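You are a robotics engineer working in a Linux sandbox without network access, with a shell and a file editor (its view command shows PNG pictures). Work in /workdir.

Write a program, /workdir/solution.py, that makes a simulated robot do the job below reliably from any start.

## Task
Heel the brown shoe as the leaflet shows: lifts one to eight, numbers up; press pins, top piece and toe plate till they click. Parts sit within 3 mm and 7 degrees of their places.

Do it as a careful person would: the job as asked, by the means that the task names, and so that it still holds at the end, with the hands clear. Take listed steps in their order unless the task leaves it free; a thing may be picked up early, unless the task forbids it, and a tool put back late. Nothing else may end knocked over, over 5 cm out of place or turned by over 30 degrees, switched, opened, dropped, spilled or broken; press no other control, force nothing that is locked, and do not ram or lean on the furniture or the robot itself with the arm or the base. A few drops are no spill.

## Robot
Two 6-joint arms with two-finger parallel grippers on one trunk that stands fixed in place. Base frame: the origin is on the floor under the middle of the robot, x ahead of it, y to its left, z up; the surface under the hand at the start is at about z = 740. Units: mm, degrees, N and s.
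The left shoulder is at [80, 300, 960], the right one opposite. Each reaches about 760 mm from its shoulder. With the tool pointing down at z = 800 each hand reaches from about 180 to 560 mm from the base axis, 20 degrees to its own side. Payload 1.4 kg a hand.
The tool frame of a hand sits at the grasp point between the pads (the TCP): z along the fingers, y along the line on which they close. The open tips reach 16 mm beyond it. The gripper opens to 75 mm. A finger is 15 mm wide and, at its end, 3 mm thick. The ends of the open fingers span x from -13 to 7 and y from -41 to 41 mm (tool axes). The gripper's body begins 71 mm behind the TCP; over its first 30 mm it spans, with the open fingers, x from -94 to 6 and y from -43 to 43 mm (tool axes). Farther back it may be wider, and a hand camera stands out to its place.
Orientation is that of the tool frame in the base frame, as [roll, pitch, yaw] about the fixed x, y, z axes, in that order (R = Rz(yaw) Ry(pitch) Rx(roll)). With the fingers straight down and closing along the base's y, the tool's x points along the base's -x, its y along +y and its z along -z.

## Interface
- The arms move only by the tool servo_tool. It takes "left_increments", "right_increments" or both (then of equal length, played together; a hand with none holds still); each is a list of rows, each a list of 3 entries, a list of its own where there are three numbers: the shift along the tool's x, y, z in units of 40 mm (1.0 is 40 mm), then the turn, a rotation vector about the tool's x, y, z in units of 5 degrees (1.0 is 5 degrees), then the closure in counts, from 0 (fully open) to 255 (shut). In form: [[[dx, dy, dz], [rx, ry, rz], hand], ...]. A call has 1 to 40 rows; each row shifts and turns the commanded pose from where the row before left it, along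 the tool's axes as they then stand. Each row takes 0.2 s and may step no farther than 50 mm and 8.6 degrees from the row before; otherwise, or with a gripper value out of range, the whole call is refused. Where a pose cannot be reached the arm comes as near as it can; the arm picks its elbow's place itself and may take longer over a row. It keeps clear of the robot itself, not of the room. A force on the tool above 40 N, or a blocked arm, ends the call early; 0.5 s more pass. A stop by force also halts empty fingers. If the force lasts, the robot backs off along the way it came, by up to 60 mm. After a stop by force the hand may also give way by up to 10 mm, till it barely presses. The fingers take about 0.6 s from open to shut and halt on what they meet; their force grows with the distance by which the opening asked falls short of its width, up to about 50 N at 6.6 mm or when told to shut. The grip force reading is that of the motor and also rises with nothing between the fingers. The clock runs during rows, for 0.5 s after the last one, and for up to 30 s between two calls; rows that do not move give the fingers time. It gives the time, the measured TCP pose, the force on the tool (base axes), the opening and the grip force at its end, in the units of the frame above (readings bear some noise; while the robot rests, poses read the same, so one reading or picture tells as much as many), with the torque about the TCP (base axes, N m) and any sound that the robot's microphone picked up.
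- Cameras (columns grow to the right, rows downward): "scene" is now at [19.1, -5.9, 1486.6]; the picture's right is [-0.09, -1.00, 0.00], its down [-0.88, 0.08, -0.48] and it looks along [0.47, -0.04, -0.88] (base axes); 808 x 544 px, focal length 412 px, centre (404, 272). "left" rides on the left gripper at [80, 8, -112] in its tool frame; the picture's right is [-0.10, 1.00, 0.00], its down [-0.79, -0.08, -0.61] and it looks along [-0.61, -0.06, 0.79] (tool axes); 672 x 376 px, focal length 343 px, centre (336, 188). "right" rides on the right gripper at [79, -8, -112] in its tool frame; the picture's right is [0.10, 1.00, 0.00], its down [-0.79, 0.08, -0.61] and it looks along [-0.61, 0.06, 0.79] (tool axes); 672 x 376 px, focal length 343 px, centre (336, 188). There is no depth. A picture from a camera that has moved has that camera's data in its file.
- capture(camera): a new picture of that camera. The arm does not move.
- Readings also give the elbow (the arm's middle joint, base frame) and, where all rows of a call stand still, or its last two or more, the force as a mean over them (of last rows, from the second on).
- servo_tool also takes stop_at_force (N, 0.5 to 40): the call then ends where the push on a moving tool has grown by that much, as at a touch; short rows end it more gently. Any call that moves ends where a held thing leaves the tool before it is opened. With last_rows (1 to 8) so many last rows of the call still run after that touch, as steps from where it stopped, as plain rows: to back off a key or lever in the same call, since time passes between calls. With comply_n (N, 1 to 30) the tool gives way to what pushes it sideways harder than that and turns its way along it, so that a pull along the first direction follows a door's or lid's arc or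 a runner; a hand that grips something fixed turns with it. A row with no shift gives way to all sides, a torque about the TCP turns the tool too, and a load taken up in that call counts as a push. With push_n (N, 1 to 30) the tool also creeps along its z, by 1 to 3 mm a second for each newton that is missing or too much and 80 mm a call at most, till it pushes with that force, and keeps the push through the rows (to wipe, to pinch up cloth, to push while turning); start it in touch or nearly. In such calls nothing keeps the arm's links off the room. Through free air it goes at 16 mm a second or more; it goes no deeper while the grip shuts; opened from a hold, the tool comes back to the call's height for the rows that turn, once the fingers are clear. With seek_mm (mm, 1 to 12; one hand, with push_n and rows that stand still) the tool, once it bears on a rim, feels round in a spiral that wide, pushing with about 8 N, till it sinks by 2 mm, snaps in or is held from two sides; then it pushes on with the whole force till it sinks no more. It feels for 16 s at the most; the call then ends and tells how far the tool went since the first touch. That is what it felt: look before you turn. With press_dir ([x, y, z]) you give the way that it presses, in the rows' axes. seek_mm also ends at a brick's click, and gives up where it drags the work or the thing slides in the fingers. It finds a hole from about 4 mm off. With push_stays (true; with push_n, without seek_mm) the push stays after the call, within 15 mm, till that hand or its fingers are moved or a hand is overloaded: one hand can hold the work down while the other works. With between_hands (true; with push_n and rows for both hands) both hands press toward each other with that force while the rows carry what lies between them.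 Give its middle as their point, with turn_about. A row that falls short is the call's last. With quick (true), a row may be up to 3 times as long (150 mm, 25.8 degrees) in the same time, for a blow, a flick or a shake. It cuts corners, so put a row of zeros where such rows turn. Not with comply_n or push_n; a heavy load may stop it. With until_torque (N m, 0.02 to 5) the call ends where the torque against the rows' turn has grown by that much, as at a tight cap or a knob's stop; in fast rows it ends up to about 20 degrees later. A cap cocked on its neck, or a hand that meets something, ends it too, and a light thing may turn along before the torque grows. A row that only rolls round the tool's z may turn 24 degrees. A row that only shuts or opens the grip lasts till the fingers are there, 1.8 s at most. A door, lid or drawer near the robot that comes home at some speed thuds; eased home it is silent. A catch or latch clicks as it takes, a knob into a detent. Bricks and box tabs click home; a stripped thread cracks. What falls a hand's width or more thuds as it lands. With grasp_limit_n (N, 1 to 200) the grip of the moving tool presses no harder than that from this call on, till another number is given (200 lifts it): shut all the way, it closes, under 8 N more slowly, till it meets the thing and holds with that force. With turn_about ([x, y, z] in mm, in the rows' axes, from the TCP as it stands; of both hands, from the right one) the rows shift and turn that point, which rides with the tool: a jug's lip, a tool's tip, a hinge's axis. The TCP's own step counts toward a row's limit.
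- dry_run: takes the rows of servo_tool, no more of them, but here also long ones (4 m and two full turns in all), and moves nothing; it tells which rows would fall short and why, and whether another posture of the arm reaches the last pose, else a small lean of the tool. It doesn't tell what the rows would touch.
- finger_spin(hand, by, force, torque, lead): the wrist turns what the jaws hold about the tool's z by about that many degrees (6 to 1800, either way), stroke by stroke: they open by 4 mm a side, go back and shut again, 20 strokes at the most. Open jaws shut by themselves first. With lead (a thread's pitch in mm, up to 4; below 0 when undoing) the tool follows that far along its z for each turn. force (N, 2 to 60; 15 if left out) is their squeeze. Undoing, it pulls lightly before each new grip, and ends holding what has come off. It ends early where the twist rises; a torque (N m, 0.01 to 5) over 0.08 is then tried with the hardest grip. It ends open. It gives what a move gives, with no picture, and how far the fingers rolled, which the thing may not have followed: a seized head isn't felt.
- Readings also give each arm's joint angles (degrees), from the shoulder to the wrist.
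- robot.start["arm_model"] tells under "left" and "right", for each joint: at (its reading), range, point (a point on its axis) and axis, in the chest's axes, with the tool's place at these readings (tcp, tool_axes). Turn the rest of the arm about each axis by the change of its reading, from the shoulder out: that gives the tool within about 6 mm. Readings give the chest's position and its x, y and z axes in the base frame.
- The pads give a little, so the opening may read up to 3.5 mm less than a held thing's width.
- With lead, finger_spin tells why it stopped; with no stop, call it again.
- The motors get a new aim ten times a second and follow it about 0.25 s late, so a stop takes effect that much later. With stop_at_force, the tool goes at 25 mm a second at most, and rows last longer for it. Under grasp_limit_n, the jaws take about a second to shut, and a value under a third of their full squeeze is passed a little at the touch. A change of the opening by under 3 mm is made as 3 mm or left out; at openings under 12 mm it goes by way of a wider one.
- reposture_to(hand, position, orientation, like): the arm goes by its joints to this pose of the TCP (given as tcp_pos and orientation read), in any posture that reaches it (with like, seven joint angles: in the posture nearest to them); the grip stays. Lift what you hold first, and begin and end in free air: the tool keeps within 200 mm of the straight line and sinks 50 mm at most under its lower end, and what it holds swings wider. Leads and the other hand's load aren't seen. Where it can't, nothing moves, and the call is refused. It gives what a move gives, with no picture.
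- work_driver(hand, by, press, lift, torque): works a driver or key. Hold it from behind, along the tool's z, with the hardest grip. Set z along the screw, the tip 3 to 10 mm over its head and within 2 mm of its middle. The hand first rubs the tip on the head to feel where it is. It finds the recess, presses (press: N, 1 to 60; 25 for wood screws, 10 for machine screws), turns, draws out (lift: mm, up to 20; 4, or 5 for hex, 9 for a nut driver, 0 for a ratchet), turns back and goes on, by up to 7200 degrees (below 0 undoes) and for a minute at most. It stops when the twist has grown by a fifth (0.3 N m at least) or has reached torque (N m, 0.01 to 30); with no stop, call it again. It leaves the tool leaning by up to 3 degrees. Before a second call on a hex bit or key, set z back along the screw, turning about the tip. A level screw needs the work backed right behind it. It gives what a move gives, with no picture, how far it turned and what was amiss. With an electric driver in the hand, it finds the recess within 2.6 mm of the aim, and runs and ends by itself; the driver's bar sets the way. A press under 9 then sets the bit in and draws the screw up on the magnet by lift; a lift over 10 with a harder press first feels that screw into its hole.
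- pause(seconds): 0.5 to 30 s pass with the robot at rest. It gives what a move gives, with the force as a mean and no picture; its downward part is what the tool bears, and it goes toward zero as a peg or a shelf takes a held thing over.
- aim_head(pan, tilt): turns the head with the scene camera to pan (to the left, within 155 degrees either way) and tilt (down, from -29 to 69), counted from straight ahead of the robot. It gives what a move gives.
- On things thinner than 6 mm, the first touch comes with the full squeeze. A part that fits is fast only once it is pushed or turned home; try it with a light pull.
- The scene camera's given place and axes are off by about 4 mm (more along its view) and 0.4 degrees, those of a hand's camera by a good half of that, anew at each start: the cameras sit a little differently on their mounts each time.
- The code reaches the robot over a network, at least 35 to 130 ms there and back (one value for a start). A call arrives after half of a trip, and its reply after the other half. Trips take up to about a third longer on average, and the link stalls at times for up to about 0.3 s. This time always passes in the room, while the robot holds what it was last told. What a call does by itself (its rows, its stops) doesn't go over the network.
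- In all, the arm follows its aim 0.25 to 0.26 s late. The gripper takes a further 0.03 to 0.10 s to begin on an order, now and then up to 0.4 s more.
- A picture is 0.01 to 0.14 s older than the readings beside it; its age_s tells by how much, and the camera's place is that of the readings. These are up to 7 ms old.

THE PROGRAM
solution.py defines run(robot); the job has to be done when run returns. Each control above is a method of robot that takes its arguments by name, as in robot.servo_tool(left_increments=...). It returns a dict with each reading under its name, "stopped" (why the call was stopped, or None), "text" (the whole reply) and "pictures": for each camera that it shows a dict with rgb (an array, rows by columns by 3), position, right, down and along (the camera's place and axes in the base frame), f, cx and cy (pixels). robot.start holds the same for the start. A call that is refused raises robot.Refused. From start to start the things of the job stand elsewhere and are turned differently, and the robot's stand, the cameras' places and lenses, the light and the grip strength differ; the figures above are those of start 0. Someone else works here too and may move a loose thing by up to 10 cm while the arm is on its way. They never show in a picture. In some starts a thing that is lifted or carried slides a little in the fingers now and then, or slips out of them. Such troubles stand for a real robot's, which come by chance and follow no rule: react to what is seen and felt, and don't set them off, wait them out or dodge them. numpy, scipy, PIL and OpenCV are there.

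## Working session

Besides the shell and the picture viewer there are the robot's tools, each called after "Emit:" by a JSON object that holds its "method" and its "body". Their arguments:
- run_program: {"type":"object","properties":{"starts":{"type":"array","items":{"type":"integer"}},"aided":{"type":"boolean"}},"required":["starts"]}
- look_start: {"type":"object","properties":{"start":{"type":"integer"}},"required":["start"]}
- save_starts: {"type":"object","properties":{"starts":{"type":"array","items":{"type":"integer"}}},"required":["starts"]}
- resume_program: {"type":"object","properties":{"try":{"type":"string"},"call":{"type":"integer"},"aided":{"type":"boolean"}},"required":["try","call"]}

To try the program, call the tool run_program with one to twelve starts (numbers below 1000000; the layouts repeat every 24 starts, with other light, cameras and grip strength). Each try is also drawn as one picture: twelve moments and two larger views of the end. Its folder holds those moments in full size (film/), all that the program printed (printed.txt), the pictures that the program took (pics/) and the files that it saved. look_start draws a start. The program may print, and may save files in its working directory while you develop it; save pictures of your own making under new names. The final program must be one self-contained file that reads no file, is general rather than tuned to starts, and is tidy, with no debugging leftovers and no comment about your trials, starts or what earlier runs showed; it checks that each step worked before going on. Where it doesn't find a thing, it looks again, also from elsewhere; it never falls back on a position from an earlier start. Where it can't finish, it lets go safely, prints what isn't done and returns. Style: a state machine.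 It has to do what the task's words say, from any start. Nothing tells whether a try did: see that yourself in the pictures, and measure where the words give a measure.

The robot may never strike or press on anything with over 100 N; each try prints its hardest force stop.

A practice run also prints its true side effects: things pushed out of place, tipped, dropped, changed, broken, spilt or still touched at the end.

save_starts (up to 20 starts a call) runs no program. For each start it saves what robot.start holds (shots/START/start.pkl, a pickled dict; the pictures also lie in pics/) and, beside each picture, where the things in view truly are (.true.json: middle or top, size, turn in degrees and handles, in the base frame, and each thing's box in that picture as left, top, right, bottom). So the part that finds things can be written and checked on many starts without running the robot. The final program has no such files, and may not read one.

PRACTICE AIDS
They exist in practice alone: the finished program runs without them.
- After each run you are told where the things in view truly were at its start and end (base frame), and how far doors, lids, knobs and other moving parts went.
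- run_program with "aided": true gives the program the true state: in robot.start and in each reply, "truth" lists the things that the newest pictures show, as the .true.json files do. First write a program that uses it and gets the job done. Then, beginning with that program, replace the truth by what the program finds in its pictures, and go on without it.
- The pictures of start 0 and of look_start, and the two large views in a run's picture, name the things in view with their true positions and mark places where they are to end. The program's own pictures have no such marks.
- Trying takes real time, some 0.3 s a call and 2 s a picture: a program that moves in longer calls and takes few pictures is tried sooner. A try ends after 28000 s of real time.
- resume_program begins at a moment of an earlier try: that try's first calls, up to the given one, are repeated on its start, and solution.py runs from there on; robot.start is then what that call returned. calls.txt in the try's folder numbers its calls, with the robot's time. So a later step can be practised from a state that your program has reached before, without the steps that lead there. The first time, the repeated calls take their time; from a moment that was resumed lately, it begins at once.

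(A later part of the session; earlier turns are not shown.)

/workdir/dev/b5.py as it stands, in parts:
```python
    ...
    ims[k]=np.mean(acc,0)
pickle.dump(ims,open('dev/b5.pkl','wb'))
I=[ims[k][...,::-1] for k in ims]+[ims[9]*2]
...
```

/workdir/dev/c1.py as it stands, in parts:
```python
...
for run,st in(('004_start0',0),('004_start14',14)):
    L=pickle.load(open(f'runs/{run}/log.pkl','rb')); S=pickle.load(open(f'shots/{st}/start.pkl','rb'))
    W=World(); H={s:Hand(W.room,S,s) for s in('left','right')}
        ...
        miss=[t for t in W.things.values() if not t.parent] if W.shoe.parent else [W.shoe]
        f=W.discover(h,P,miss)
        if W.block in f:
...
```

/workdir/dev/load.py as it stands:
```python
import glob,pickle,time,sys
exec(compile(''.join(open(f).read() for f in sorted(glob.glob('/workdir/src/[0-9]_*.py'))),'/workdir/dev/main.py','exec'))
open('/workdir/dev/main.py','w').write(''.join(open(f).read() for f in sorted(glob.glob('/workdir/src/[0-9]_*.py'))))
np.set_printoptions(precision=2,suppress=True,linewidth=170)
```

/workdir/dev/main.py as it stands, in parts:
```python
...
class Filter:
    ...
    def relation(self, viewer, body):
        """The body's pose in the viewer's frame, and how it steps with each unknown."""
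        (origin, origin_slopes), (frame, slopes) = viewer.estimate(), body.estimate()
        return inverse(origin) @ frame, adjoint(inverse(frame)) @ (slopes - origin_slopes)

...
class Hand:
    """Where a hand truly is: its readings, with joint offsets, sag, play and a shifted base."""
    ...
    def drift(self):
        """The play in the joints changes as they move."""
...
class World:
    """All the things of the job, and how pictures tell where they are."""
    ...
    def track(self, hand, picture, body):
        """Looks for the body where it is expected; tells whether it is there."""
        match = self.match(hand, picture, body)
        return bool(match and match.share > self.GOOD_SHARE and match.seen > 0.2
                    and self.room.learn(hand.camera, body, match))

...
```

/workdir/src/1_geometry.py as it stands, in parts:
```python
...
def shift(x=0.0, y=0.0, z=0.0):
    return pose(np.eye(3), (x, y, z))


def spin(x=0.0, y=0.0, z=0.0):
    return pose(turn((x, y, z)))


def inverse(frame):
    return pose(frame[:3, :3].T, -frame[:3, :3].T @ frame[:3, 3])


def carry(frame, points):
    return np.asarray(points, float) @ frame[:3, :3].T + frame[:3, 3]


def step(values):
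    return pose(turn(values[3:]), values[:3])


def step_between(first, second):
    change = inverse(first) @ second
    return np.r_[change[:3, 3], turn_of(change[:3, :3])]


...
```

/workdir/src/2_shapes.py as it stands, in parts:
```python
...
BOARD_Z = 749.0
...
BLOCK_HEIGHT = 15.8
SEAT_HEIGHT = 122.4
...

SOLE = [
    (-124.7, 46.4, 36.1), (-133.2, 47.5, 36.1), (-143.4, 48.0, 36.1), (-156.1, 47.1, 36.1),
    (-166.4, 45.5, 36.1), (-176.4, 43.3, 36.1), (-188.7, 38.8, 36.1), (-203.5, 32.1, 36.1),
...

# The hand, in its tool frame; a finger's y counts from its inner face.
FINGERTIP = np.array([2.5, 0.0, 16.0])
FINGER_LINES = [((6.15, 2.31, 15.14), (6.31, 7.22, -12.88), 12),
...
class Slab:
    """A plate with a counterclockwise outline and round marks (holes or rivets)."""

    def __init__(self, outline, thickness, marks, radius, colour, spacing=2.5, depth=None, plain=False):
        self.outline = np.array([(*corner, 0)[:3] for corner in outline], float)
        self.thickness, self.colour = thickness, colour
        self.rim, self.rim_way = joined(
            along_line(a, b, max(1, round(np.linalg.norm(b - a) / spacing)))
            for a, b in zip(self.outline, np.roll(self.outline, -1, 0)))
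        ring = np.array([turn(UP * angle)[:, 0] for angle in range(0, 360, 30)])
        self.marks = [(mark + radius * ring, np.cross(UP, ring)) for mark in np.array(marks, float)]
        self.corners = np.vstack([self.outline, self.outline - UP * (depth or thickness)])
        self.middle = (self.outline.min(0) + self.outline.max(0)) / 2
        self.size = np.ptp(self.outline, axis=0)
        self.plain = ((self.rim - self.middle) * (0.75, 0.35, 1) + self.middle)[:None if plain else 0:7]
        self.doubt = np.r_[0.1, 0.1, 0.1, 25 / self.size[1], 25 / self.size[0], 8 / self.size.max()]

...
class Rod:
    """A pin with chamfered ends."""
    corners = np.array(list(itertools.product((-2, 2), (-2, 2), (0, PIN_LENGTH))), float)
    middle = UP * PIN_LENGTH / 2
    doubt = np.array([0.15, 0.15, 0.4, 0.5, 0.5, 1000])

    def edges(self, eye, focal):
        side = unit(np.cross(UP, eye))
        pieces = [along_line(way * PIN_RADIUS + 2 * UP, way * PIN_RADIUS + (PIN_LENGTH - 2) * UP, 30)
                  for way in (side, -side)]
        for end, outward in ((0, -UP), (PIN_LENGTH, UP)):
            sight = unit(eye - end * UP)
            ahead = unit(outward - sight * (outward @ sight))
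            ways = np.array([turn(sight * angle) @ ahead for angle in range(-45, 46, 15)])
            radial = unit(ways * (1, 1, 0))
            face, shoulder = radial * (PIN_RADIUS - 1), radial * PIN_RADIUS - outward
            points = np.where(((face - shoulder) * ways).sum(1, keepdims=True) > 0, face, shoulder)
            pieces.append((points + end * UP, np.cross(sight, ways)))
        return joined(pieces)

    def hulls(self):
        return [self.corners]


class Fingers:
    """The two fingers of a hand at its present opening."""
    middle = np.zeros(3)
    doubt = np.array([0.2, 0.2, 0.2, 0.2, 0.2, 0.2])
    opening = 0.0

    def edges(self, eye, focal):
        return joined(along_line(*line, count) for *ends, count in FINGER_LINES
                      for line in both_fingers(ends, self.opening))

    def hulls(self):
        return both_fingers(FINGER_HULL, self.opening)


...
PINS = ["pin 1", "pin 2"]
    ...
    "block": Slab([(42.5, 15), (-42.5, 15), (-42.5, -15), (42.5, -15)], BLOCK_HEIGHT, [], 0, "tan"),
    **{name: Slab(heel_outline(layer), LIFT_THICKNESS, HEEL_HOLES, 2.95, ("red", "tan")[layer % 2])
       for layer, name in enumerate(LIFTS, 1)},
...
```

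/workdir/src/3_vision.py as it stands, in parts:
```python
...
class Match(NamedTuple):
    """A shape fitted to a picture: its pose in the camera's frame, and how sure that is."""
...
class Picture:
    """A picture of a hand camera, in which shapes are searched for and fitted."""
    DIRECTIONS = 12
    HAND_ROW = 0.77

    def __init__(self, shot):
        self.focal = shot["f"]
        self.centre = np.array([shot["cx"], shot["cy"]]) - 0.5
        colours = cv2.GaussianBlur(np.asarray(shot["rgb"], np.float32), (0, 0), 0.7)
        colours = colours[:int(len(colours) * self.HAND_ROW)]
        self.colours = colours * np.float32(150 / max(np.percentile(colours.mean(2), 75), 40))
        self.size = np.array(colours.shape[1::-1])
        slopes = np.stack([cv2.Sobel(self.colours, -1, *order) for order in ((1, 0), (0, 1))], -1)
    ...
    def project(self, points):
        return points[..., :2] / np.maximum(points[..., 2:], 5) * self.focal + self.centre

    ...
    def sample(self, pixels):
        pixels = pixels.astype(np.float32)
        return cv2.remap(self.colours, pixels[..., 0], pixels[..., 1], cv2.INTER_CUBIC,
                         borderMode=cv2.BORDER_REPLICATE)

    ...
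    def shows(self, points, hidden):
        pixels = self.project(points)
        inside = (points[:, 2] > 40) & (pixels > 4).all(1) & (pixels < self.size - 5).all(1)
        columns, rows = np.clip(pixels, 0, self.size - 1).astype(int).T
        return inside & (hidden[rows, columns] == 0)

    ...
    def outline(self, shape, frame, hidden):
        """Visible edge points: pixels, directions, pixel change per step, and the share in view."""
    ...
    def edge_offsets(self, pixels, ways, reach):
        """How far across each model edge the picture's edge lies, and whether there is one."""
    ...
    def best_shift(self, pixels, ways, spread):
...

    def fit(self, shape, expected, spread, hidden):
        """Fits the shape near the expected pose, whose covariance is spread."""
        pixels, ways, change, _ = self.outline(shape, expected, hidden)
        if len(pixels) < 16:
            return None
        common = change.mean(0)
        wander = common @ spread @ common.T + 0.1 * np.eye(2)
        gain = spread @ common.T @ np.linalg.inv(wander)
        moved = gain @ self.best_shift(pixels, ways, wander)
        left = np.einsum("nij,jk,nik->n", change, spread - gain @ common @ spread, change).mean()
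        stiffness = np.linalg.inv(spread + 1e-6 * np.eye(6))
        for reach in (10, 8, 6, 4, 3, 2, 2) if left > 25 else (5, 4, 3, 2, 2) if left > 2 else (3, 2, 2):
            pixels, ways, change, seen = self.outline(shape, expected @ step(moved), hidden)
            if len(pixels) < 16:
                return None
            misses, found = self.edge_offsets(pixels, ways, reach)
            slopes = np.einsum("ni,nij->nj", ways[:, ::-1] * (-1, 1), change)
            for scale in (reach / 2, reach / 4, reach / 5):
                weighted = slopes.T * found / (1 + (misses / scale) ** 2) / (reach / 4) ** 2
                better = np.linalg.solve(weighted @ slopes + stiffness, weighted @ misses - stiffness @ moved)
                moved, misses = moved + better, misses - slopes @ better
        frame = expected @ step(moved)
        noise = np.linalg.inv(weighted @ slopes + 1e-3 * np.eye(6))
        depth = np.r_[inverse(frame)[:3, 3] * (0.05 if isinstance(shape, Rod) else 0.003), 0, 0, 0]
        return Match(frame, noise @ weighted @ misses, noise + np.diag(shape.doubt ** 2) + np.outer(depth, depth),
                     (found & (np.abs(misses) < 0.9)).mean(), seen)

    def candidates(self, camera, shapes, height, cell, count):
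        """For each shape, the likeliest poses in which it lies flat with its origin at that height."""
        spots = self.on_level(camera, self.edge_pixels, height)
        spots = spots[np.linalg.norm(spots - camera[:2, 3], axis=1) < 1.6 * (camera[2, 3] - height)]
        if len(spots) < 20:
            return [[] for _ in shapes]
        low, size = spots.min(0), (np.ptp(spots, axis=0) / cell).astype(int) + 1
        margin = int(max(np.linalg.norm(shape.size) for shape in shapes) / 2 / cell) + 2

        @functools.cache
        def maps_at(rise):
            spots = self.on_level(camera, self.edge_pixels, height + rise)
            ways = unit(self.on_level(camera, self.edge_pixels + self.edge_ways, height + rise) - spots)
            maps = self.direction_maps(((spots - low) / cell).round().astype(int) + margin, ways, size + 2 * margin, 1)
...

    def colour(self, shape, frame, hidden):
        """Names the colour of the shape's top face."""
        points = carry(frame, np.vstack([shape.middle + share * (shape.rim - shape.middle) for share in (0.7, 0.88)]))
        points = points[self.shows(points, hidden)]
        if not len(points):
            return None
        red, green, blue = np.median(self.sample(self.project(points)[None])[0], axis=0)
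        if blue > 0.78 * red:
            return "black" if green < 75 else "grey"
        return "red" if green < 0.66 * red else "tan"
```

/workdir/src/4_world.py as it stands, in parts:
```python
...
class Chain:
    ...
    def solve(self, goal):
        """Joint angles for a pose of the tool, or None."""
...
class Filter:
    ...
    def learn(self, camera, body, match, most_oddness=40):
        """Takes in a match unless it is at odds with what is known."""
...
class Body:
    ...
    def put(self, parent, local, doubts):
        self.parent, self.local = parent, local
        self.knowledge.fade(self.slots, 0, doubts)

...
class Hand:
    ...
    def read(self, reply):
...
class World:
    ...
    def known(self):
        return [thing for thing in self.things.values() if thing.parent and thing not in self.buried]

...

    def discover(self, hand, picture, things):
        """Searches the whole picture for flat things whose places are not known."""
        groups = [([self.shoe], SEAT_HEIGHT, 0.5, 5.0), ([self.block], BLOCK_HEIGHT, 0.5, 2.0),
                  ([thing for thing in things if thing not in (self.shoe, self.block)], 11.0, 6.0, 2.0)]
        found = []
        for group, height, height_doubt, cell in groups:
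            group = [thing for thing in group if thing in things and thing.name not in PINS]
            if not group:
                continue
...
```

View /workdir/v/s.png

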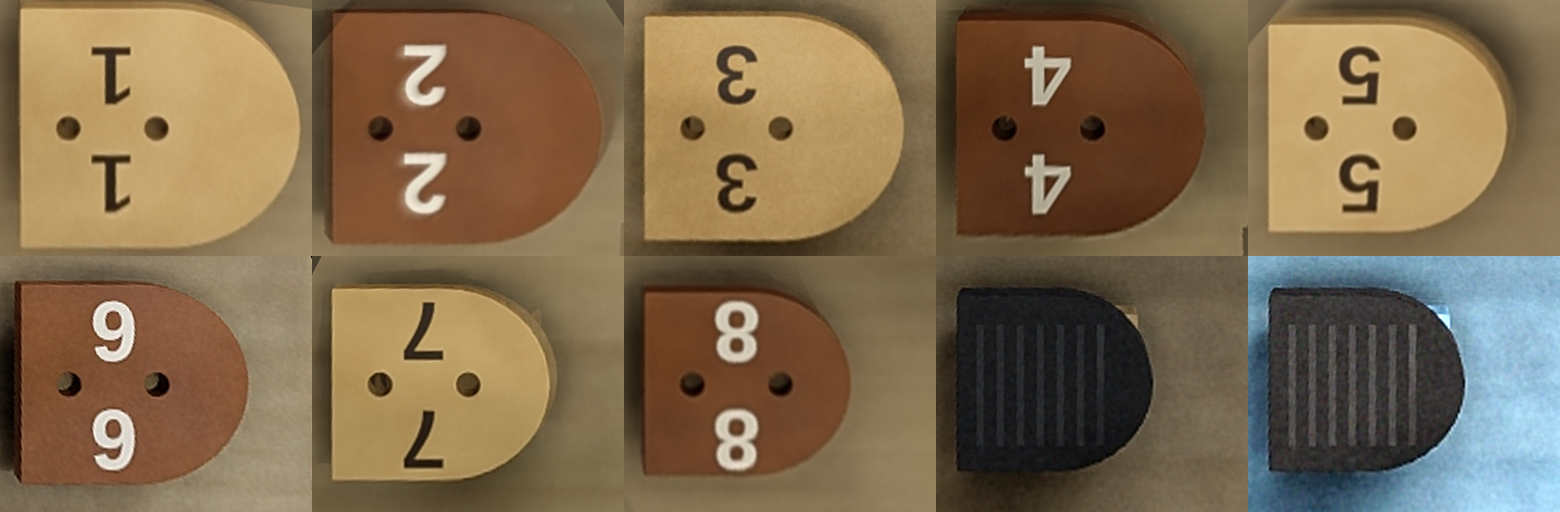

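```bash
cd /workdir; python - <<'E'
import pickle,numpy as np,cv2
ims=pickle.load(open('dev/b5.pkl','rb')); out=[]
for k in range(1,9):
    g=ims[k].mean(2).astype(np.float32); g=cv2.blur(g,(3,3)); a=0
    for cy in(13.1,-13.9):
        yy,xx=np.mgrid[-7.5:8,5.5:-6:-1]; a=a+cv2.remap(g,((xx+28)*4).astype(np.float32),((32-yy-cy)*4).astype(np.float32),cv2.INTER_LINEAR)
    a=-a if k%2 else a; m=a>(np.percentile(a,25)+np.percentile(a,95))/2
    out.append(np.packbits(m).tobytes().hex())
s=open('src/2_shapes.py').read()
s=s.replace('''
# The hand, in its tool''','''
# The numerals 1 to 8 as 12 x 16 bitmaps of 1 mm dots; each lift bears its numeral twice.
NUMERALS = [np.unpackbits(np.frombuffer(bytes.fromhex(bits), np.uint8)).reshape(16, 12) for bits in (
'''+',\n'.join('    "%s"'%o for o in out)+''')]
NUMERAL_Y = (13.1, -13.9)

# The hand, in its tool''')
s=s.replace('''2.95, ("red", "tan")[layer % 2])''','2.95, layer)').replace("radius, colour,","radius, face,").replace("self.colour = thickness, colour","self.face = thickness, face")
s=s.replace('''"""A plate with a counterclockwise outline and round marks (holes or rivets)."""''','''"""A plate with a counterclockwise outline, round holes or rivets, and a colour or number."""''')
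open('src/2_shapes.py','w').write(s)
s=open('src/3_vision.py').read()
s=s[:s.index("    def colour(")]+'''    def number(self, frame):
        """The number on the lift at that pose, or None. Odd numbers are dark, even ones light."""
        y, x = np.mgrid[-8.5:9, 6.5:-7:-1]
        patches = [self.sample(self.project(carry(frame, np.dstack([x, y + middle, 0 * x])))).mean(2)
                   for middle in NUMERAL_Y]
        likeness = [max(((-1) ** number * cv2.matchTemplate(
            patch, cv2.GaussianBlur(numeral.astype(np.float32), (0, 0), 0.8), cv2.TM_CCOEFF_NORMED)).max()
            for patch in patches) for number, numeral in enumerate(NUMERALS, 1)]
        return int(np.argmax(likeness)) + 1 if max(likeness) > 0.7 else None

    def face(self, shape, frame, hidden):
        """What the top face of the shape shows: a lift's number, else its colour."""
        if isinstance(shape.face, int):
            return self.number(frame)
        points = carry(frame, np.vstack([shape.middle + share * (shape.rim - shape.middle) for share in (0.5, 0.8)]))
        points = points[self.shows(points, hidden)]
        if not len(points):
            return None
        red, green, blue = np.median(self.sample(self.project(points)[None])[0], axis=0)
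        if blue > 1.45 * red + 5:
            return "blue"
        if blue > 0.8 * red - 3:
            return "black" if green < 70 else "grey"
        return "red" if green < 0.66 * red else "tan"


'''
open('src/3_vision.py','w').write(s)
s=open('src/4_world.py').read()
s=s[:s.index("    def discover(")]+'''    def vacant(self, frame):
        """Whether no known thing is in that place."""
        if self.shoe.parent and (np.abs(carry(inverse(self.shoe.frame), frame[:3, 3]) - STAND[0]) < STAND[1])[:2].all():
            return False
        return all(np.linalg.norm((thing.frame - frame)[:3, 3]) > 20
                   for thing in self.known() if thing is not self.block and thing.name not in PINS)

    def verify(self, hand, picture, thing, guess, doubts):
        """Takes the guessed place of a flat thing if its outline and face are seen there."""
        thing.put(self.room, guess, doubts)
        match, hidden = self.match(hand, picture, thing), self.hidden(hand, picture, thing)
        thing.parent = None
        if not (match and match.share > 0.7 and match.seen > 0.65 and self.vacant(guess)
                and picture.face(thing.shape, match.frame, hidden) == thing.shape.face):
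            return False
        thing.put(self.room, guess, [40, 40, *doubts[2:5], 15])
        if not self.room.learn(hand.camera, thing, match, 20):
            thing.parent = None
        return thing.parent is not None

    def discover(self, hand, picture, things):
        """Searches the whole picture for those of the flat things whose places are not known."""
        parts = [thing for thing in things if thing not in (self.shoe, self.block) and thing.name not in PINS]
        searches = [([self.shoe], SEAT_HEIGHT, 0.5, 5.0, tip) for tip in (0, 3, -3, 6, -6)]
        searches += [([self.block], BLOCK_HEIGHT, 0.5, 2.0, 0), (parts, 11.0, 6.0, 2.0, 0)]
        for group, height, height_doubt, cell, tip in searches:
            group = [thing for thing in group if thing in things and not thing.parent]
            if group:
                guesses = picture.candidates(hand.camera.frame @ spin(x=tip), [thing.shape for thing in group],
                                             BOARD_Z + height, cell, 4)
                for thing, frames in zip(group, guesses):
                    any(self.verify(hand, picture, thing, frame, [cell, cell, height_doubt, 0.2, 0.2, 5])
                        for frame in frames)


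'''
open('src/4_world.py','w').write(s)
s=open('src/2_shapes.py').read().replace("\nSOLE = [","STAND = np.array([(-91, 0, -117), (125, 60, 6)])  # middle and half size of the shoe's foot plate\n\nSOLE = ["); open('src/2_shapes.py','w').write(s)
s=open('dev/c1.py').read().replace("f=W.discover(h,P,miss)","W.discover(h,P,miss); f=[t for t in miss if t.parent]").replace("[::3]","[::5]"); open('dev/c1.py','w').write(s)
E
python dev/c1.py 1
```

```text
fingers True [ 0.42  0.96 -1.03  0.02  0.04  0.14]
fingers True [ 0.09  0.33  0.3   0.    0.03 -0.  ]
65 l [] NEW ['shoe'] 0.04 0.00 0.06
45 l ['shoe'] NEW ['lift 1', 'lift 5'] 0.04 0.01 0.86
67 l ['shoe', '5'] NEW ['lift 2', 'lift 3', 'lift 6', 'lift 8', 'toe plate'] 0.04 0.01 0.77
85 l ['shoe', '3', 'toe plate'] NEW ['block', 'lift 4', 'top piece'] 0.04 0.02 0.45
87 l ['1', '3', '6', 'top piece'] NEW [] 0.04 0.04 0.12
155 r ['shoe', '8'] NEW [] 0.05 0.05 0.14
133 r ['shoe', '4', '8'] NEW [] 0.04 0.04 0.11
157 r ['shoe', 'block', '2', 'top piece', 'toe plate'] NEW ['lift 7'] 0.04 0.05 0.08
175 r ['shoe', 'block', '2', 'top piece', 'toe plate'] NEW [] 0.04 0.05 0.00
177 r ['block', '2', '8', 'toe plate'] NEW [] 0.04 0.04 0.00
1 l ['1', '3', '5', '6'] NEW [] 0.04 0.04 0.00
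11 l ['1', '6'] NEW [] 0.04 0.02 0.00
21 l ['3', '6'] NEW [] 0.04 0.03 0.00
31 l ['1', '5'] NEW [] 0.07 0.02 0.00
41 l ['shoe', '1', '3', '5', '6', 'top piece'] NEW [] 0.04 0.05 0.00
53 l ['shoe'] NEW [] 0.05 0.01 0.00
63 l ['shoe'] NEW [] 0.04 0.01 0.00
77 l ['block', '3', 'top piece', 'pin 1'] NEW [] 0.04 0.04 0.00
91 r ['2', '4', '8'] NEW [] 0.04 0.03 0.00
101 r ['2', '4', '7', '8'] NEW [] 0.04 0.04 0.00
111 r ['2', '4', '7', '8'] NEW [] 0.04 0.04 0.00
121 r ['block', '2', '4', '7', '8', 'toe plate'] NEW [] 0.04 0.05 0.00
131 r ['block', '2', '4', '7', '8', 'toe plate'] NEW [] 0.04 0.05 0.00
143 r ['shoe', 'block', 'top piece'] NEW [] 0.04 0.03 0.00
153 r ['shoe', '3', '5'] NEW [] 0.04 0.03 0.00
167 r ['2', 'toe plate'] NEW [] 0.05 0.03 0.00
183 r ['shoe'] NEW [] 0.04 0.01 0.00
shoe [496.67  21.39 871.58] [ 0.08  0.   90.79]
block [342.12 -83.84 764.5 ] [  0.08   0.08 -89.5 ]
lift 1 [535.77 298.88 760.35] [ 0.11  0.14 90.48]
lift 2 [ 424.19 -288.71  762.23] [-0.2   0.2  90.67]
lift 3 [420.44 192.73 761.12] [-0.01  0.26 90.43]
lift 4 [ 540.63 -393.35  762.65] [-0.09  0.15 90.65]
lift 5 [535.76 193.45 761.11] [ 0.06  0.18 90.34]
lift 6 [419.88 298.25 760.63] [-0.08  0.03 90.37]
lift 7 [ 424.95 -394.41  762.84] [-0.07  0.04 90.67]
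lift 8 [ 539.76 -287.75  762.13] [-0.08  0.15 90.51]
top piece [341.21  31.83 765.22] [-0.02  0.16 90.62]
toe plate [ 341.99 -187.04  761.92] [ 0.42  0.18 90.98]
pin 1 [341.96 -61.34 748.82] [ -0.31   0.32 -89.5 ]
pin 2 [ 342.32 -106.31  748.66] [  0.08   0.08 -89.5 ]
[-0.42 -0.6  -0.34  1.93 -0.14  1.42] [ 0.   -0.52 -0.08 -0.75 -0.15 -0.03] [ 0.78  4.11 -4.37] [ 0.44  1.03 -1.    0.07  0.04  0.11]
[ 0.12 -0.35 -0.05  4.6  -0.13  2.41] [ 0.   -0.28 -0.42 -0.5  -1.85 -0.17] [17.72  0.3  -3.39] [ 0.71  0.41 -0.01  0.04 -0.16 -0.1 ]
fingers True [-0.79 -1.77  1.43 -0.06 -0.1  -0.08]
fingers True [ 1.02  0.79 -4.   -0.11  0.01 -0.11]
65 l [] NEW ['shoe'] 0.04 0.00 0.07
45 l [] NEW [] 0.04 0.01 0.91
67 l [] NEW ['lift 2', 'lift 3', 'lift 5', 'lift 8', 'toe plate'] 0.04 0.01 1.04
85 l ['3', 'toe plate'] NEW ['block', 'lift 1', 'lift 4', 'top piece'] 0.04 0.02 0.53
87 l ['1', '3', 'top piece'] NEW ['lift 6'] 0.04 0.03 0.19
155 r ['8'] NEW [] 0.04 0.02 0.13
133 r ['4', '8'] NEW [] 0.04 0.03 0.11
157 r ['shoe', 'block', '2', 'top piece', 'toe plate'] NEW ['lift 7'] 0.04 0.05 0.09
175 r ['block', '2', 'top piece', 'toe plate'] NEW [] 0.04 0.05 0.00
177 r ['block', '2', '7', 'toe plate'] NEW [] 0.04 0.03 0.00
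1 l ['1', '3', '5', '6'] NEW [] 0.04 0.04 0.00
11 l ['1', '6'] NEW [] 0.04 0.02 0.00
21 l ['3', '6'] NEW [] 0.04 0.02 0.00
31 l ['1', '5'] NEW [] 0.04 0.02 0.00
41 l ['1', '3', '5', '6', 'top piece'] NEW [] 0.04 0.04 0.00
53 l [] NEW [] 0.04 0.01 0.00
63 l [] NEW [] 0.04 0.01 0.00
77 l ['block', '3', 'top piece'] NEW [] 0.04 0.05 0.00
91 r ['2', '4', '8'] NEW [] 0.05 0.03 0.00
101 r ['2', '4', '7', '8'] NEW [] 0.05 0.04 0.00
111 r ['2', '4', '7', '8'] NEW [] 0.05 0.04 0.00
121 r ['shoe', '2', '4', '7', '8'] NEW [] 0.04 0.05 0.00
131 r ['shoe', 'block', '2', '4', '7', '8', 'toe plate'] NEW [] 0.05 0.06 0.00
143 r ['block', 'top piece'] NEW [] 0.05 0.03 0.00
153 r ['shoe', '3', '5', '6'] NEW [] 0.05 0.04 0.00
167 r ['2', 'toe plate', 'pin 1'] NEW [] 0.04 0.04 0.00
183 r ['shoe'] NEW [] 0.05 0.01 0.00
shoe [506.64  21.75 872.55] [ 0.06 -0.52 91.49]
block [352.69 -78.77 763.63] [ 0.04 -0.09 90.36]
lift 1 [547.01 304.4  757.9 ] [ 0.09  0.27 90.34]
lift 2 [ 434.09 -284.36  761.63] [-0.14  0.25 90.49]
lift 3 [431.9  198.58 759.64] [ 0.02  0.33 90.38]
lift 4 [ 549.89 -389.45  761.87] [-0.05  0.26 90.36]
lift 5 [547.43 198.95 758.47] [ 0.06  0.13 90.28]
lift 6 [431.54 304.47 759.97] [-0.18  0.13 90.18]
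lift 7 [ 434.38 -389.98  762.05] [-0.    0.09 90.41]
lift 8 [ 549.23 -284.31  761.25] [-0.02  0.15 90.25]
top piece [352.12  37.78 764.23] [ 0.06  0.1  90.45]
toe plate [ 352.29 -182.25  760.62] [ 0.32  0.25 91.03]
pin 1 [ 352.72 -101.12  747.7 ] [-0.52 -0.63 90.36]
pin 2 [352.55 -56.25 747.87] [ 0.04 -0.09 90.36]
[-0.3  -0.19 -1.52 -1.88 -1.15 -1.2 ] [ 0.   -0.67 -0.73 -3.23 -1.9   0.04] [-7.35 11.55 -3.17] [-1.05 -2.07  0.99 -0.19  0.01 -0.03]
[ 0.34 -1.12  0.86  0.41  0.48  1.74] [ 0.   -0.81 -0.26 -0.03 -0.82 -0.22] [14.91  6.45  0.83] [ 1.19  0.75 -4.45 -0.1  -0.04 -0.11]
```

```bash
cd /workdir; cat > dev/c2.py <<'E'
from load import *
L=pickle.load(open(f'runs/004_start14/log.pkl','rb')); S=pickle.load(open(f'shots/14/start.pkl','rb'))
ims=[]
W=World(); h=Hand(W.room,S,'left'); W.track(h,Picture(S['pictures']['left']),h)
for i in (65,45,53,63):
    e=L[i]; h.read(e['d']); h.drift(); P=Picture(e['pic'])
    im=np.clip(P.colours[...,::-1],0,255).astype(np.uint8).copy()
    if not W.shoe.parent: W.discover(h,P,[W.shoe])
    m=W.match(h,P,W.shoe); print(W.shoe.frame[:3,3],m[3:],step_between(inverse(h.camera.frame)@W.shoe.frame,m.frame))
    for fr,c in((inverse(h.camera.frame)@W.shoe.frame,(0,0,255)),(m.frame,(0,255,0))):
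        for u in P.outline(W.shoe.shape,fr,W.hidden(h,P,W.shoe))[0]: cv2.circle(im,tuple(map(int,u.round())),0,c,-1)
    ims.append(im)
cv2.imwrite('v/s.png',np.vstack([np.hstack(ims[:2]),np.hstack(ims[2:])]))
for i in(1,45,65,157,183): print([ (t) for t in L[i]['d']['truth'] if 'shoe' in str(t)])
E
python dev/c2.py
```

```text
[514.46   3.3  871.41] (np.float64(0.7755905511811023), np.float64(0.9039145907473309)) [-0.    0.07  0.07 -0.03 -0.03  0.02]
[514.46   3.3  871.41] (np.float64(0.391304347826087), np.float64(0.6540284360189573)) [-2.65  9.69  0.03 -0.31 -0.1  -0.9 ]
[514.46   3.3  871.41] (np.float64(0.4810126582278481), np.float64(0.6869565217391305)) [-4.48  9.04 -4.79  1.15 -0.59 -1.45]
[514.46   3.3  871.41] (np.float64(0.3125), np.float64(0.4897959183673469)) [-6.57  3.08 -1.66  0.58  0.4  -0.38]
[{'name': 'brown lasted shoe', 'centre': [500.0, -75.0, 828.0], 'size': [285.0, 100.0, 159.0], 'yaw': -90.0, 'tilt': 0, 'foot_top_z': [749.0, 908.0]}]
[{'name': 'brown lasted shoe', 'centre': [500.0, -75.0, 828.0], 'size': [285.0, 100.0, 159.0], 'yaw': -90.0, 'tilt': 0, 'foot_top_z': [749.0, 908.0]}]
[{'name': 'brown lasted shoe', 'centre': [500.0, -75.0, 828.0], 'size': [285.0, 100.0, 159.0], 'yaw': -90.0, 'tilt': 0, 'foot_top_z': [749.0, 908.0]}]
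[{'name': 'brown lasted shoe', 'centre': [500.0, -75.0, 828.0], 'size': [285.0, 100.0, 159.0], 'yaw': -90.0, 'tilt': 0, 'foot_top_z': [749.0, 908.0]}]
[{'name': 'brown lasted shoe', 'centre': [500.0, -75.0, 828.0], 'size': [285.0, 100.0, 159.0], 'yaw': -90.0, 'tilt': 0, 'foot_top_z': [749.0, 908.0]}]
```

View /workdir/v/s.png

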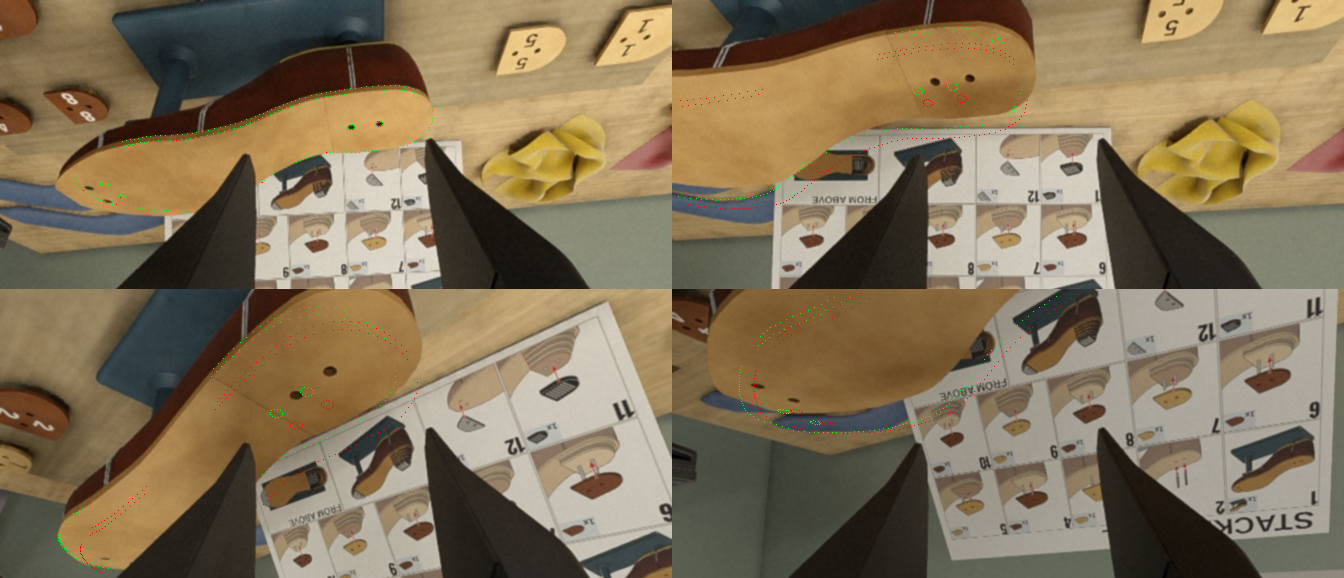

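```bash
cd /workdir; python - <<'E'
s=open('src/3_vision.py').read()
a=s.index("    def fit("); b=s.index("    def candidates(")
s=s[:a]+'''    def fit(self, shape, expected, spread, hidden):
        """Fits the shape near the expected pose, whose covariance is spread."""
        pixels, _, change, _ = self.outline(shape, expected, hidden)
        if len(pixels) < self.FEWEST_POINTS:
            return None
        common = change.mean(0)
        wander = common @ spread @ common.T + 0.1 * np.eye(2)
        gain = spread @ common.T @ np.linalg.inv(wander)
        root = np.linalg.cholesky(spread - gain @ common @ spread + 1e-6 * np.eye(6))
        _, sizes, modes = np.linalg.svd(change.reshape(-1, 6) @ root / np.sqrt(len(pixels)), full_matrices=False)
        starts = itertools.product(*[(0, 1, -1, 2, -2)[:1 + 2 * int(size / 2.5)] for size in sizes[:2]])
        reaches = (7, 5, 4, 3, 2, 2) if sizes[0] > 4 else (5, 3, 2, 2) if sizes[0] > 1 else (3, 2, 2)
        best = None
        for start in sorted(starts, key=np.linalg.norm):
            moved = root @ (start @ modes[:2])
            pixels, ways, _, _ = self.outline(shape, expected @ step(moved), hidden)
            if len(pixels) >= self.FEWEST_POINTS:
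                moved += gain @ self.best_shift(pixels, ways, wander)
                match = self.refine(shape, expected, spread, hidden, moved, reaches)
                if match and not (best and best.share >= match.share):
                    best = match
                if best and best.share > 0.93:
                    break
        return best

    def refine(self, shape, expected, spread, hidden, moved, reaches):
        stiffness = np.linalg.inv(spread + 1e-6 * np.eye(6))
        for reach in reaches:
            pixels, ways, change, seen = self.outline(shape, expected @ step(moved), hidden)
            if len(pixels) < self.FEWEST_POINTS:
                return None
            misses, found = self.edge_offsets(pixels, ways, reach)
            slopes = np.einsum("ni,nij->nj", ways[:, ::-1] * (-1, 1), change)
            for scale in (reach / 2, reach / 4, reach / 5):
                weighted = slopes.T * found / (1 + (misses / scale) ** 2) / (reach / 4) ** 2
                better = np.linalg.solve(weighted @ slopes + stiffness, weighted @ misses - stiffness @ moved)
                moved, misses = moved + better, misses - slopes @ better
        frame = expected @ step(moved)
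        noise = np.linalg.inv(weighted @ slopes + 1e-3 * np.eye(6))
        depth = np.r_[inverse(frame)[:3, 3] * shape.size_doubt, 0, 0, 0]
        return Match(frame, noise @ weighted @ misses, noise + np.diag(shape.doubt ** 2) + np.outer(depth, depth),
                     (found & (np.abs(misses) < 0.9)).mean(), seen)

'''+s[b:]
s=s.replace("    HAND_ROW = 0.77\n","    FEWEST_POINTS = 16\n    HAND_ROW = 0.77  # below this share of the rows a picture shows only the hand\n")
open('src/3_vision.py','w').write(s)
s=open('src/2_shapes.py').read()
s=s.replace('''and a colour or number."""\n''','''and a colour or number."""\n    size_doubt = 0.003\n''').replace("0.5, 0.5, 1000])\n","0.5, 0.5, 1000])\n    size_doubt = 0.05\n").replace("    opening = 0.0\n","    size_doubt = 0.002\n    opening = 0.0\n")
open('src/2_shapes.py','w').write(s)
s=open('src/4_world.py').read()
s=s.replace("        if not (match and match.share > 0.7 and","        least = 0.87 if thing is self.shoe else 0.72\n        if not (match and match.share > least and")
open('src/4_world.py','w').write(s)
E
python dev/c1.py 1 | tail -45 | cut -c1-130
```

```text
fingers True [-0.78 -1.77  1.44 -0.06 -0.1  -0.08]
fingers True [ 1.03  0.79 -4.06 -0.11  0.01 -0.11]
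65 l [] NEW ['shoe'] 0.04 0.00 0.08
45 l [] NEW ['lift 5'] 0.05 0.01 0.86
67 l ['5'] NEW ['lift 2', 'lift 3', 'toe plate'] 0.04 0.01 0.88
85 l ['3', 'toe plate'] NEW ['lift 1', 'lift 4', 'lift 8', 'top piece'] 0.04 0.02 0.64
87 l ['1', '3', 'top piece'] NEW ['lift 6'] 0.04 0.02 0.29
155 r ['shoe'] NEW [] 0.04 0.02 0.24
133 r ['shoe'] NEW [] 0.04 0.03 0.24
157 r ['shoe'] NEW ['block', 'lift 7'] 0.04 0.04 0.18
175 r ['shoe', 'block'] NEW [] 0.04 0.04 0.00
177 r ['block', '7', 'toe plate'] NEW [] 0.04 0.04 0.00
1 l ['1', '3', '5', '6'] NEW [] 0.04 0.04 0.00
11 l ['1', '6'] NEW [] 0.04 0.02 0.00
21 l ['3', '6'] NEW [] 0.04 0.02 0.00
31 l ['1', '5'] NEW [] 0.04 0.02 0.00
41 l ['1', '3', '5', '6', 'top piece'] NEW [] 0.04 0.05 0.00
53 l [] NEW [] 0.04 0.01 0.00
63 l [] NEW [] 0.04 0.01 0.00
77 l ['3', 'top piece'] NEW [] 0.05 0.04 0.00
91 r [] NEW [] 0.04 0.02 0.00
101 r ['7'] NEW [] 0.04 0.03 0.00
111 r ['7'] NEW [] 0.04 0.04 0.00
121 r ['shoe', 'block', '7'] NEW [] 0.04 0.05 0.00
131 r ['shoe', 'block', '7'] NEW [] 0.04 0.06 0.00
143 r ['shoe', 'block', 'top piece'] NEW [] 0.05 0.03 0.00
153 r ['shoe'] NEW [] 0.04 0.03 0.00
167 r ['pin 1'] NEW [] 0.04 0.04 0.00
183 r ['shoe'] NEW [] 0.05 0.01 0.00
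shoe [506.47  17.28 871.59] [-0.29  0.14 90.39]
block [351.53 -87.66 765.29] [-0.04  0.08 90.53]
lift 1 [539.67 297.9  748.69] [ 0.33  0.11 89.49]
lift 2 [ 417.08 -288.29  748.77] [ 0.03  0.   89.96]
lift 3 [423.41 193.82 749.13] [ 0.16  0.18 89.5 ]
lift 4 [ 530.43 -393.83  746.76] [ 0.03  0.02 89.14]
lift 5 [538.8  192.61 747.64] [ 0.14  0.1  89.42]
lift 6 [424.31 299.21 749.95] [-0.07  0.03 89.28]
lift 7 [ 434.44 -397.03  762.8 ] [-0.    0.1  90.71]
lift 8 [ 529.63 -287.04  749.88] [ 0.08 -0.   89.29]
top piece [341.62  33.5  751.33] [ 0.07 -0.03 89.67]
toe plate [ 337.78 -185.52  748.98] [ 0.05  0.07 91.19]
pin 1 [ 351.73 -110.06  749.57] [-0.13  0.5  90.53]
pin 2 [351.32 -65.19 749.46] [-0.04  0.08 90.53]
[ 0.09  0.51 -0.41 -3.54 -0.56 -1.55] [ 0.   -0.42 -0.7  -1.25  0.6  -0.  ] [-14.65   6.37  -4.98] [-1.43 -2.16  1.32 -0.21  0.13 
[ 0.22 -0.54 -0.21  1.25  0.52  1.38] [ 0.   -0.39 -0.45 -0.83 -1.08 -0.17] [12.84  0.33 -1.59] [ 1.47  0.84 -4.16 -0.1  -0.13 -0.
```

```bash
cd /workdir; cat > dev/c2.py <<'E'
from load import *
L=pickle.load(open(f'runs/004_start14/log.pkl','rb')); S=pickle.load(open(f'shots/14/start.pkl','rb'))
W=World(); h=Hand(W.room,S,'left'); W.track(h,Picture(S['pictures']['left']),h)
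for i in (65,45,53,63):
    e=L[i]; h.read(e['d']); h.drift(); P=Picture(e['pic'])
    if not W.shoe.parent: W.discover(h,P,[W.shoe])
    f,J=W.room.relation(h.camera,W.shoe); C=J@W.room.spread@J.T
    m=W.match(h,P,W.shoe); print(W.shoe.frame[:3,3],m[3:],step_between(f,m.frame),'sd',np.sqrt(C.diagonal()),np.sqrt(m.spread.diagonal()))
    m=P.fit(W.shoe.shape,f,C+np.diag([8,8,8,1,1,1])**2,W.hidden(h,P,W.shoe)); print('   wide',m[3:],step_between(f,m.frame))
    print('   ',W.room.values[h.offsets],W.room.values[h.sag],W.room.values[h.base],W.room.values[h.camera.slots],W.room.values[W.shoe.slots])
E
python dev/c2.py
```

```text
[512.83  17.69 871.41] (np.float64(0.9922178988326849), np.float64(0.9081272084805654)) [ 0.    0.01  0.01  0.01  0.   -0.  ] sd [0.15 0.67 0.62 0.27 0.12 0.1 ] [0.15 0.67 0.62 0.27 0.12 0.1 ]
   wide (np.float64(0.9922178988326849), np.float64(0.9081272084805654)) [ 0.    0.02  0.02  0.01 -0.   -0.  ]
    [ 0.    0.57  0.21 -1.21  0.11 -0.  ] [ 0.   -0.18 -0.09  0.02  0.    0.  ] [ 0.64 -0.2  -4.43] [-0.78 -1.78  1.45 -0.07 -0.1  -0.08] [5.16 7.03 0.01 0.01 0.   1.16]
[512.83  17.69 871.41] (np.float64(0.21052631578947367), np.float64(0.6732283464566929)) [-3.84 -2.25  1.03 -0.14  0.01 -0.27] sd [2.83 2.03 1.4  0.37 0.23 0.27] [0.37 0.91 1.08 0.59 0.26 0.27]
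   wide (np.float64(0.8922155688622755), np.float64(0.6788617886178862)) [  4.82   9.68 -13.85   2.49   1.01  -1.69]
    [ 0.    0.57  0.21 -1.21  0.11 -0.  ] [ 0.   -0.18 -0.09  0.02  0.    0.  ] [ 0.64 -0.2  -4.43] [-0.78 -1.78  1.45 -0.07 -0.1  -0.08] [5.16 7.03 0.01 0.01 0.   1.16]
[512.83  17.69 871.41] (np.float64(0.42045454545454547), np.float64(0.6901960784313725)) [ 2.81  7.13 -9.73  0.32 -0.81 -0.64] sd [3.62 2.   2.18 0.66 0.3  0.32] [0.32 0.33 0.47 0.33 0.14 0.08]
   wide (np.float64(1.0), np.float64(0.6718146718146718)) [  3.73   8.02 -13.45   2.66  -1.5    0.18]
    [ 0.    0.57  0.21 -1.21  0.11 -0.  ] [ 0.   -0.18 -0.09  0.02  0.    0.  ] [ 0.64 -0.2  -4.43] [-0.78 -1.78  1.45 -0.07 -0.1  -0.08] [5.16 7.03 0.01 0.01 0.   1.16]
[512.83  17.69 871.41] (np.float64(0.3853211009174312), np.float64(0.3745704467353952)) [  1.32   8.92 -10.86   1.13  -0.87   0.09] sd [4.58 3.66 3.11 0.65 0.61 0.36] [0.7  1.21 1.16 0.44 0.35 0.31]
   wide (np.float64(0.9814814814814815), np.float64(0.3711340206185567)) [  1.72   9.18 -12.79   2.    -0.78  -0.17]
    [ 0.    0.57  0.21 -1.21  0.11 -0.  ] [ 0.   -0.18 -0.09  0.02  0.    0.  ] [ 0.64 -0.2  -4.43] [-0.78 -1.78  1.45 -0.07 -0.1  -0.08] [5.16 7.03 0.01 0.01 0.   1.16]
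```

```bash
cd /workdir; cat > dev/c2.py <<'E'
from load import *
for st in (14,0):
  L=pickle.load(open(f'runs/004_start{st}/log.pkl','rb')); S=pickle.load(open(f'shots/{st}/start.pkl','rb'))
  W=World(); h=Hand(W.room,S,'left'); W.track(h,Picture(S['pictures']['left']),h)
  for i in (45,47,49,51,53,55,57,59,61,63,65,67,85):
    e=L[i]; h.read(e['d']); h.drift(); P=Picture(e['pic'])
    if not W.shoe.parent: W.shoe.put(W.room,shift(500,16,871.4)@spin(z=90),[5,5,.5,.2,.2,2])
    f,J=W.room.relation(h.camera,W.shoe); C=J@W.room.spread@J.T
    m=P.fit(W.shoe.shape,f,C+np.diag([8,8,8,1,1,1])**2,W.hidden(h,P,W.shoe)); print(i,h.angles.round(),'%.2f'%m.share,step_between(f,m.frame),'sd',np.sqrt(C.diagonal())[:4],W.room.learn(h.camera,W.shoe,m))
  print('   ',W.room.values[h.offsets],W.room.values[h.sag],W.room.values[h.base],W.room.values[h.camera.slots],W.room.values[W.shoe.slots])
E
python dev/c2.py
```

```text
45 [30. 49. 37. 80. 98. 29.] 0.98 [ 8.27  1.71 -2.81  2.7  -1.58  1.13] sd [16.55 23.7  20.86  3.78] True
47 [ 31.  56.  32.  75. 100.  29.] 1.00 [-2.18 -0.41  1.47  0.15  0.2  -0.17] sd [1.76 1.36 1.18 0.32] True
49 [ 31.  54.  43.  67. 100.  29.] 0.99 [-0.04  0.59 -0.23 -0.02  0.07  0.07] sd [1.18 1.18 0.88 0.25] True
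51 [ 33.  39.  74.  38. 108.  29.] 0.94 [-0.89 -0.19  0.72 -0.15  0.31 -0.09] sd [2.09 2.17 2.05 0.36] True
53 [31. 53. 42. 64. 89. -3.] 1.00 [ 1.76 -1.32 -0.61 -0.03 -0.04  0.23] sd [1.63 1.5  1.34 0.33] True
55 [ 31.  57.  34.  73.  78. -36.] 1.00 [-1.02 -0.02  0.36  0.17  0.08 -0.17] sd [1.6  1.44 1.23 0.33] True
57 [ 31.  54.  35.  73.  75. -37.] 0.99 [ 1.84 -1.13  0.38 -0.14  0.05  0.29] sd [1.27 0.88 0.46 0.2 ] True
59 [ 32.  56.  36.  76. 113.  65.] 0.96 [-0.17  0.94 -0.54 -0.03  0.   -0.24] sd [1.56 1.37 1.21 0.3 ] True
61 [ 40.  58.  28.  68. 111.  35.] 0.98 [-0.34  1.08  0.4   0.02  0.2  -0.05] sd [1.62 1.33 1.27 0.24] True
63 [ 40.  60.  21.  64. 103.  17.] 0.98 [-0.71 -0.41 -0.4  -0.23  0.31  0.01] sd [1.55 1.26 1.14 0.21] True
65 [ 41.  43.  42.  80. 104.  39.] 0.98 [-8.34 -9.   15.1  -2.07  1.8   0.1 ] sd [1.78 1.35 1.4  0.23] False
67 [42. 43. 53. 82. 92. 42.] 1.00 [-3.04  1.29  2.07  0.02  0.34  0.09] sd [2.   1.45 1.72 0.28] True
85 [44. 38. 59. 83. 90. 44.] 1.00 [ 0.58  1.73  2.11  0.54  0.34 -0.32] sd [1.51 1.03 0.77 0.16] True
    [ 0.01  0.35 -0.77 -3.09 -0.42 -1.52] [ 0.   -0.26 -0.11 -0.98 -0.1   0.03] [-11.96   2.3    0.83] [-0.81 -1.86  1.51 -0.1  -0.11 -0.03] [-0.76 -2.21 -0.    0.13  0.05 -0.48]
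45 [30. 49. 38. 79. 98. 29.] 0.99 [-4.84 -1.71  4.78 -1.77  0.38 -1.34] sd [16.52 23.61 20.9   3.78] True
47 [ 31.  56.  31.  75. 100.  29.] 0.99 [-1.06  0.23 -0.04  0.2   0.05 -0.14] sd [1.69 1.3  1.25 0.4 ] True
49 [ 31.  55.  42.  67. 100.  29.] 1.00 [-0.11  0.5   0.93 -0.03  0.06 -0.03] sd [1.07 1.15 0.85 0.28] True
51 [ 34.  39.  73.  38. 108.  29.] 0.97 [-0.39  0.26  0.27 -0.23 -0.17 -0.09] sd [2.05 2.21 2.01 0.38] True
53 [31. 54. 41. 64. 89. -4.] 1.00 [ 1.54 -1.12 -0.46  0.07  0.27  0.15] sd [1.57 1.49 1.29 0.34] True
55 [ 31.  58.  32.  74.  78. -37.] 0.99 [-1.45  0.28  0.15  0.08  0.21 -0.26] sd [1.56 1.45 1.19 0.34] True
57 [ 31.  54.  33.  73.  75. -37.] 1.00 [ 1.39 -1.59  0.73 -0.08  0.21  0.25] sd [1.27 0.91 0.48 0.2 ] True
59 [ 32.  57.  36.  77. 112.  65.] 0.97 [-0.5   0.33 -0.13 -0.2  -0.03 -0.11] sd [1.5  1.37 1.16 0.31] True
61 [ 40.  58.  26.  69. 111.  36.] 0.99 [-0.45  0.31  0.11  0.2  -0.03 -0.09] sd [1.59 1.36 1.23 0.24] True
63 [ 40.  57.  25.  62. 103.  17.] 0.99 [-0.51  0.96  0.42 -0.16 -0.02  0.11] sd [1.5  1.27 1.13 0.22] True
65 [ 41.  43.  41.  80. 103.  39.] 0.99 [-0.35 -0.1   0.38 -0.1   0.08 -0.06] sd [1.73 1.36 1.35 0.24] True
67 [42. 43. 53. 82. 92. 41.] 1.00 [-1.04  0.56 -0.44  0.07  0.25 -0.07] sd [1.57 1.18 1.15 0.21] True
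85 [44. 38. 58. 84. 90. 43.] 0.99 [ 2.35  0.64  0.67  0.36  0.37 -0.36] sd [1.42 1.02 0.78 0.15] True
    [-0.1   0.01 -0.46  1.68  0.05  1.34] [ 0.   -0.11 -0.56 -0.79 -0.71 -0.  ] [ 4.85  0.73 -2.71] [ 0.54  1.27 -0.91  0.15  0.    0.1 ] [-0.36  0.69  0.01  0.03  0.02 -0.06]
```

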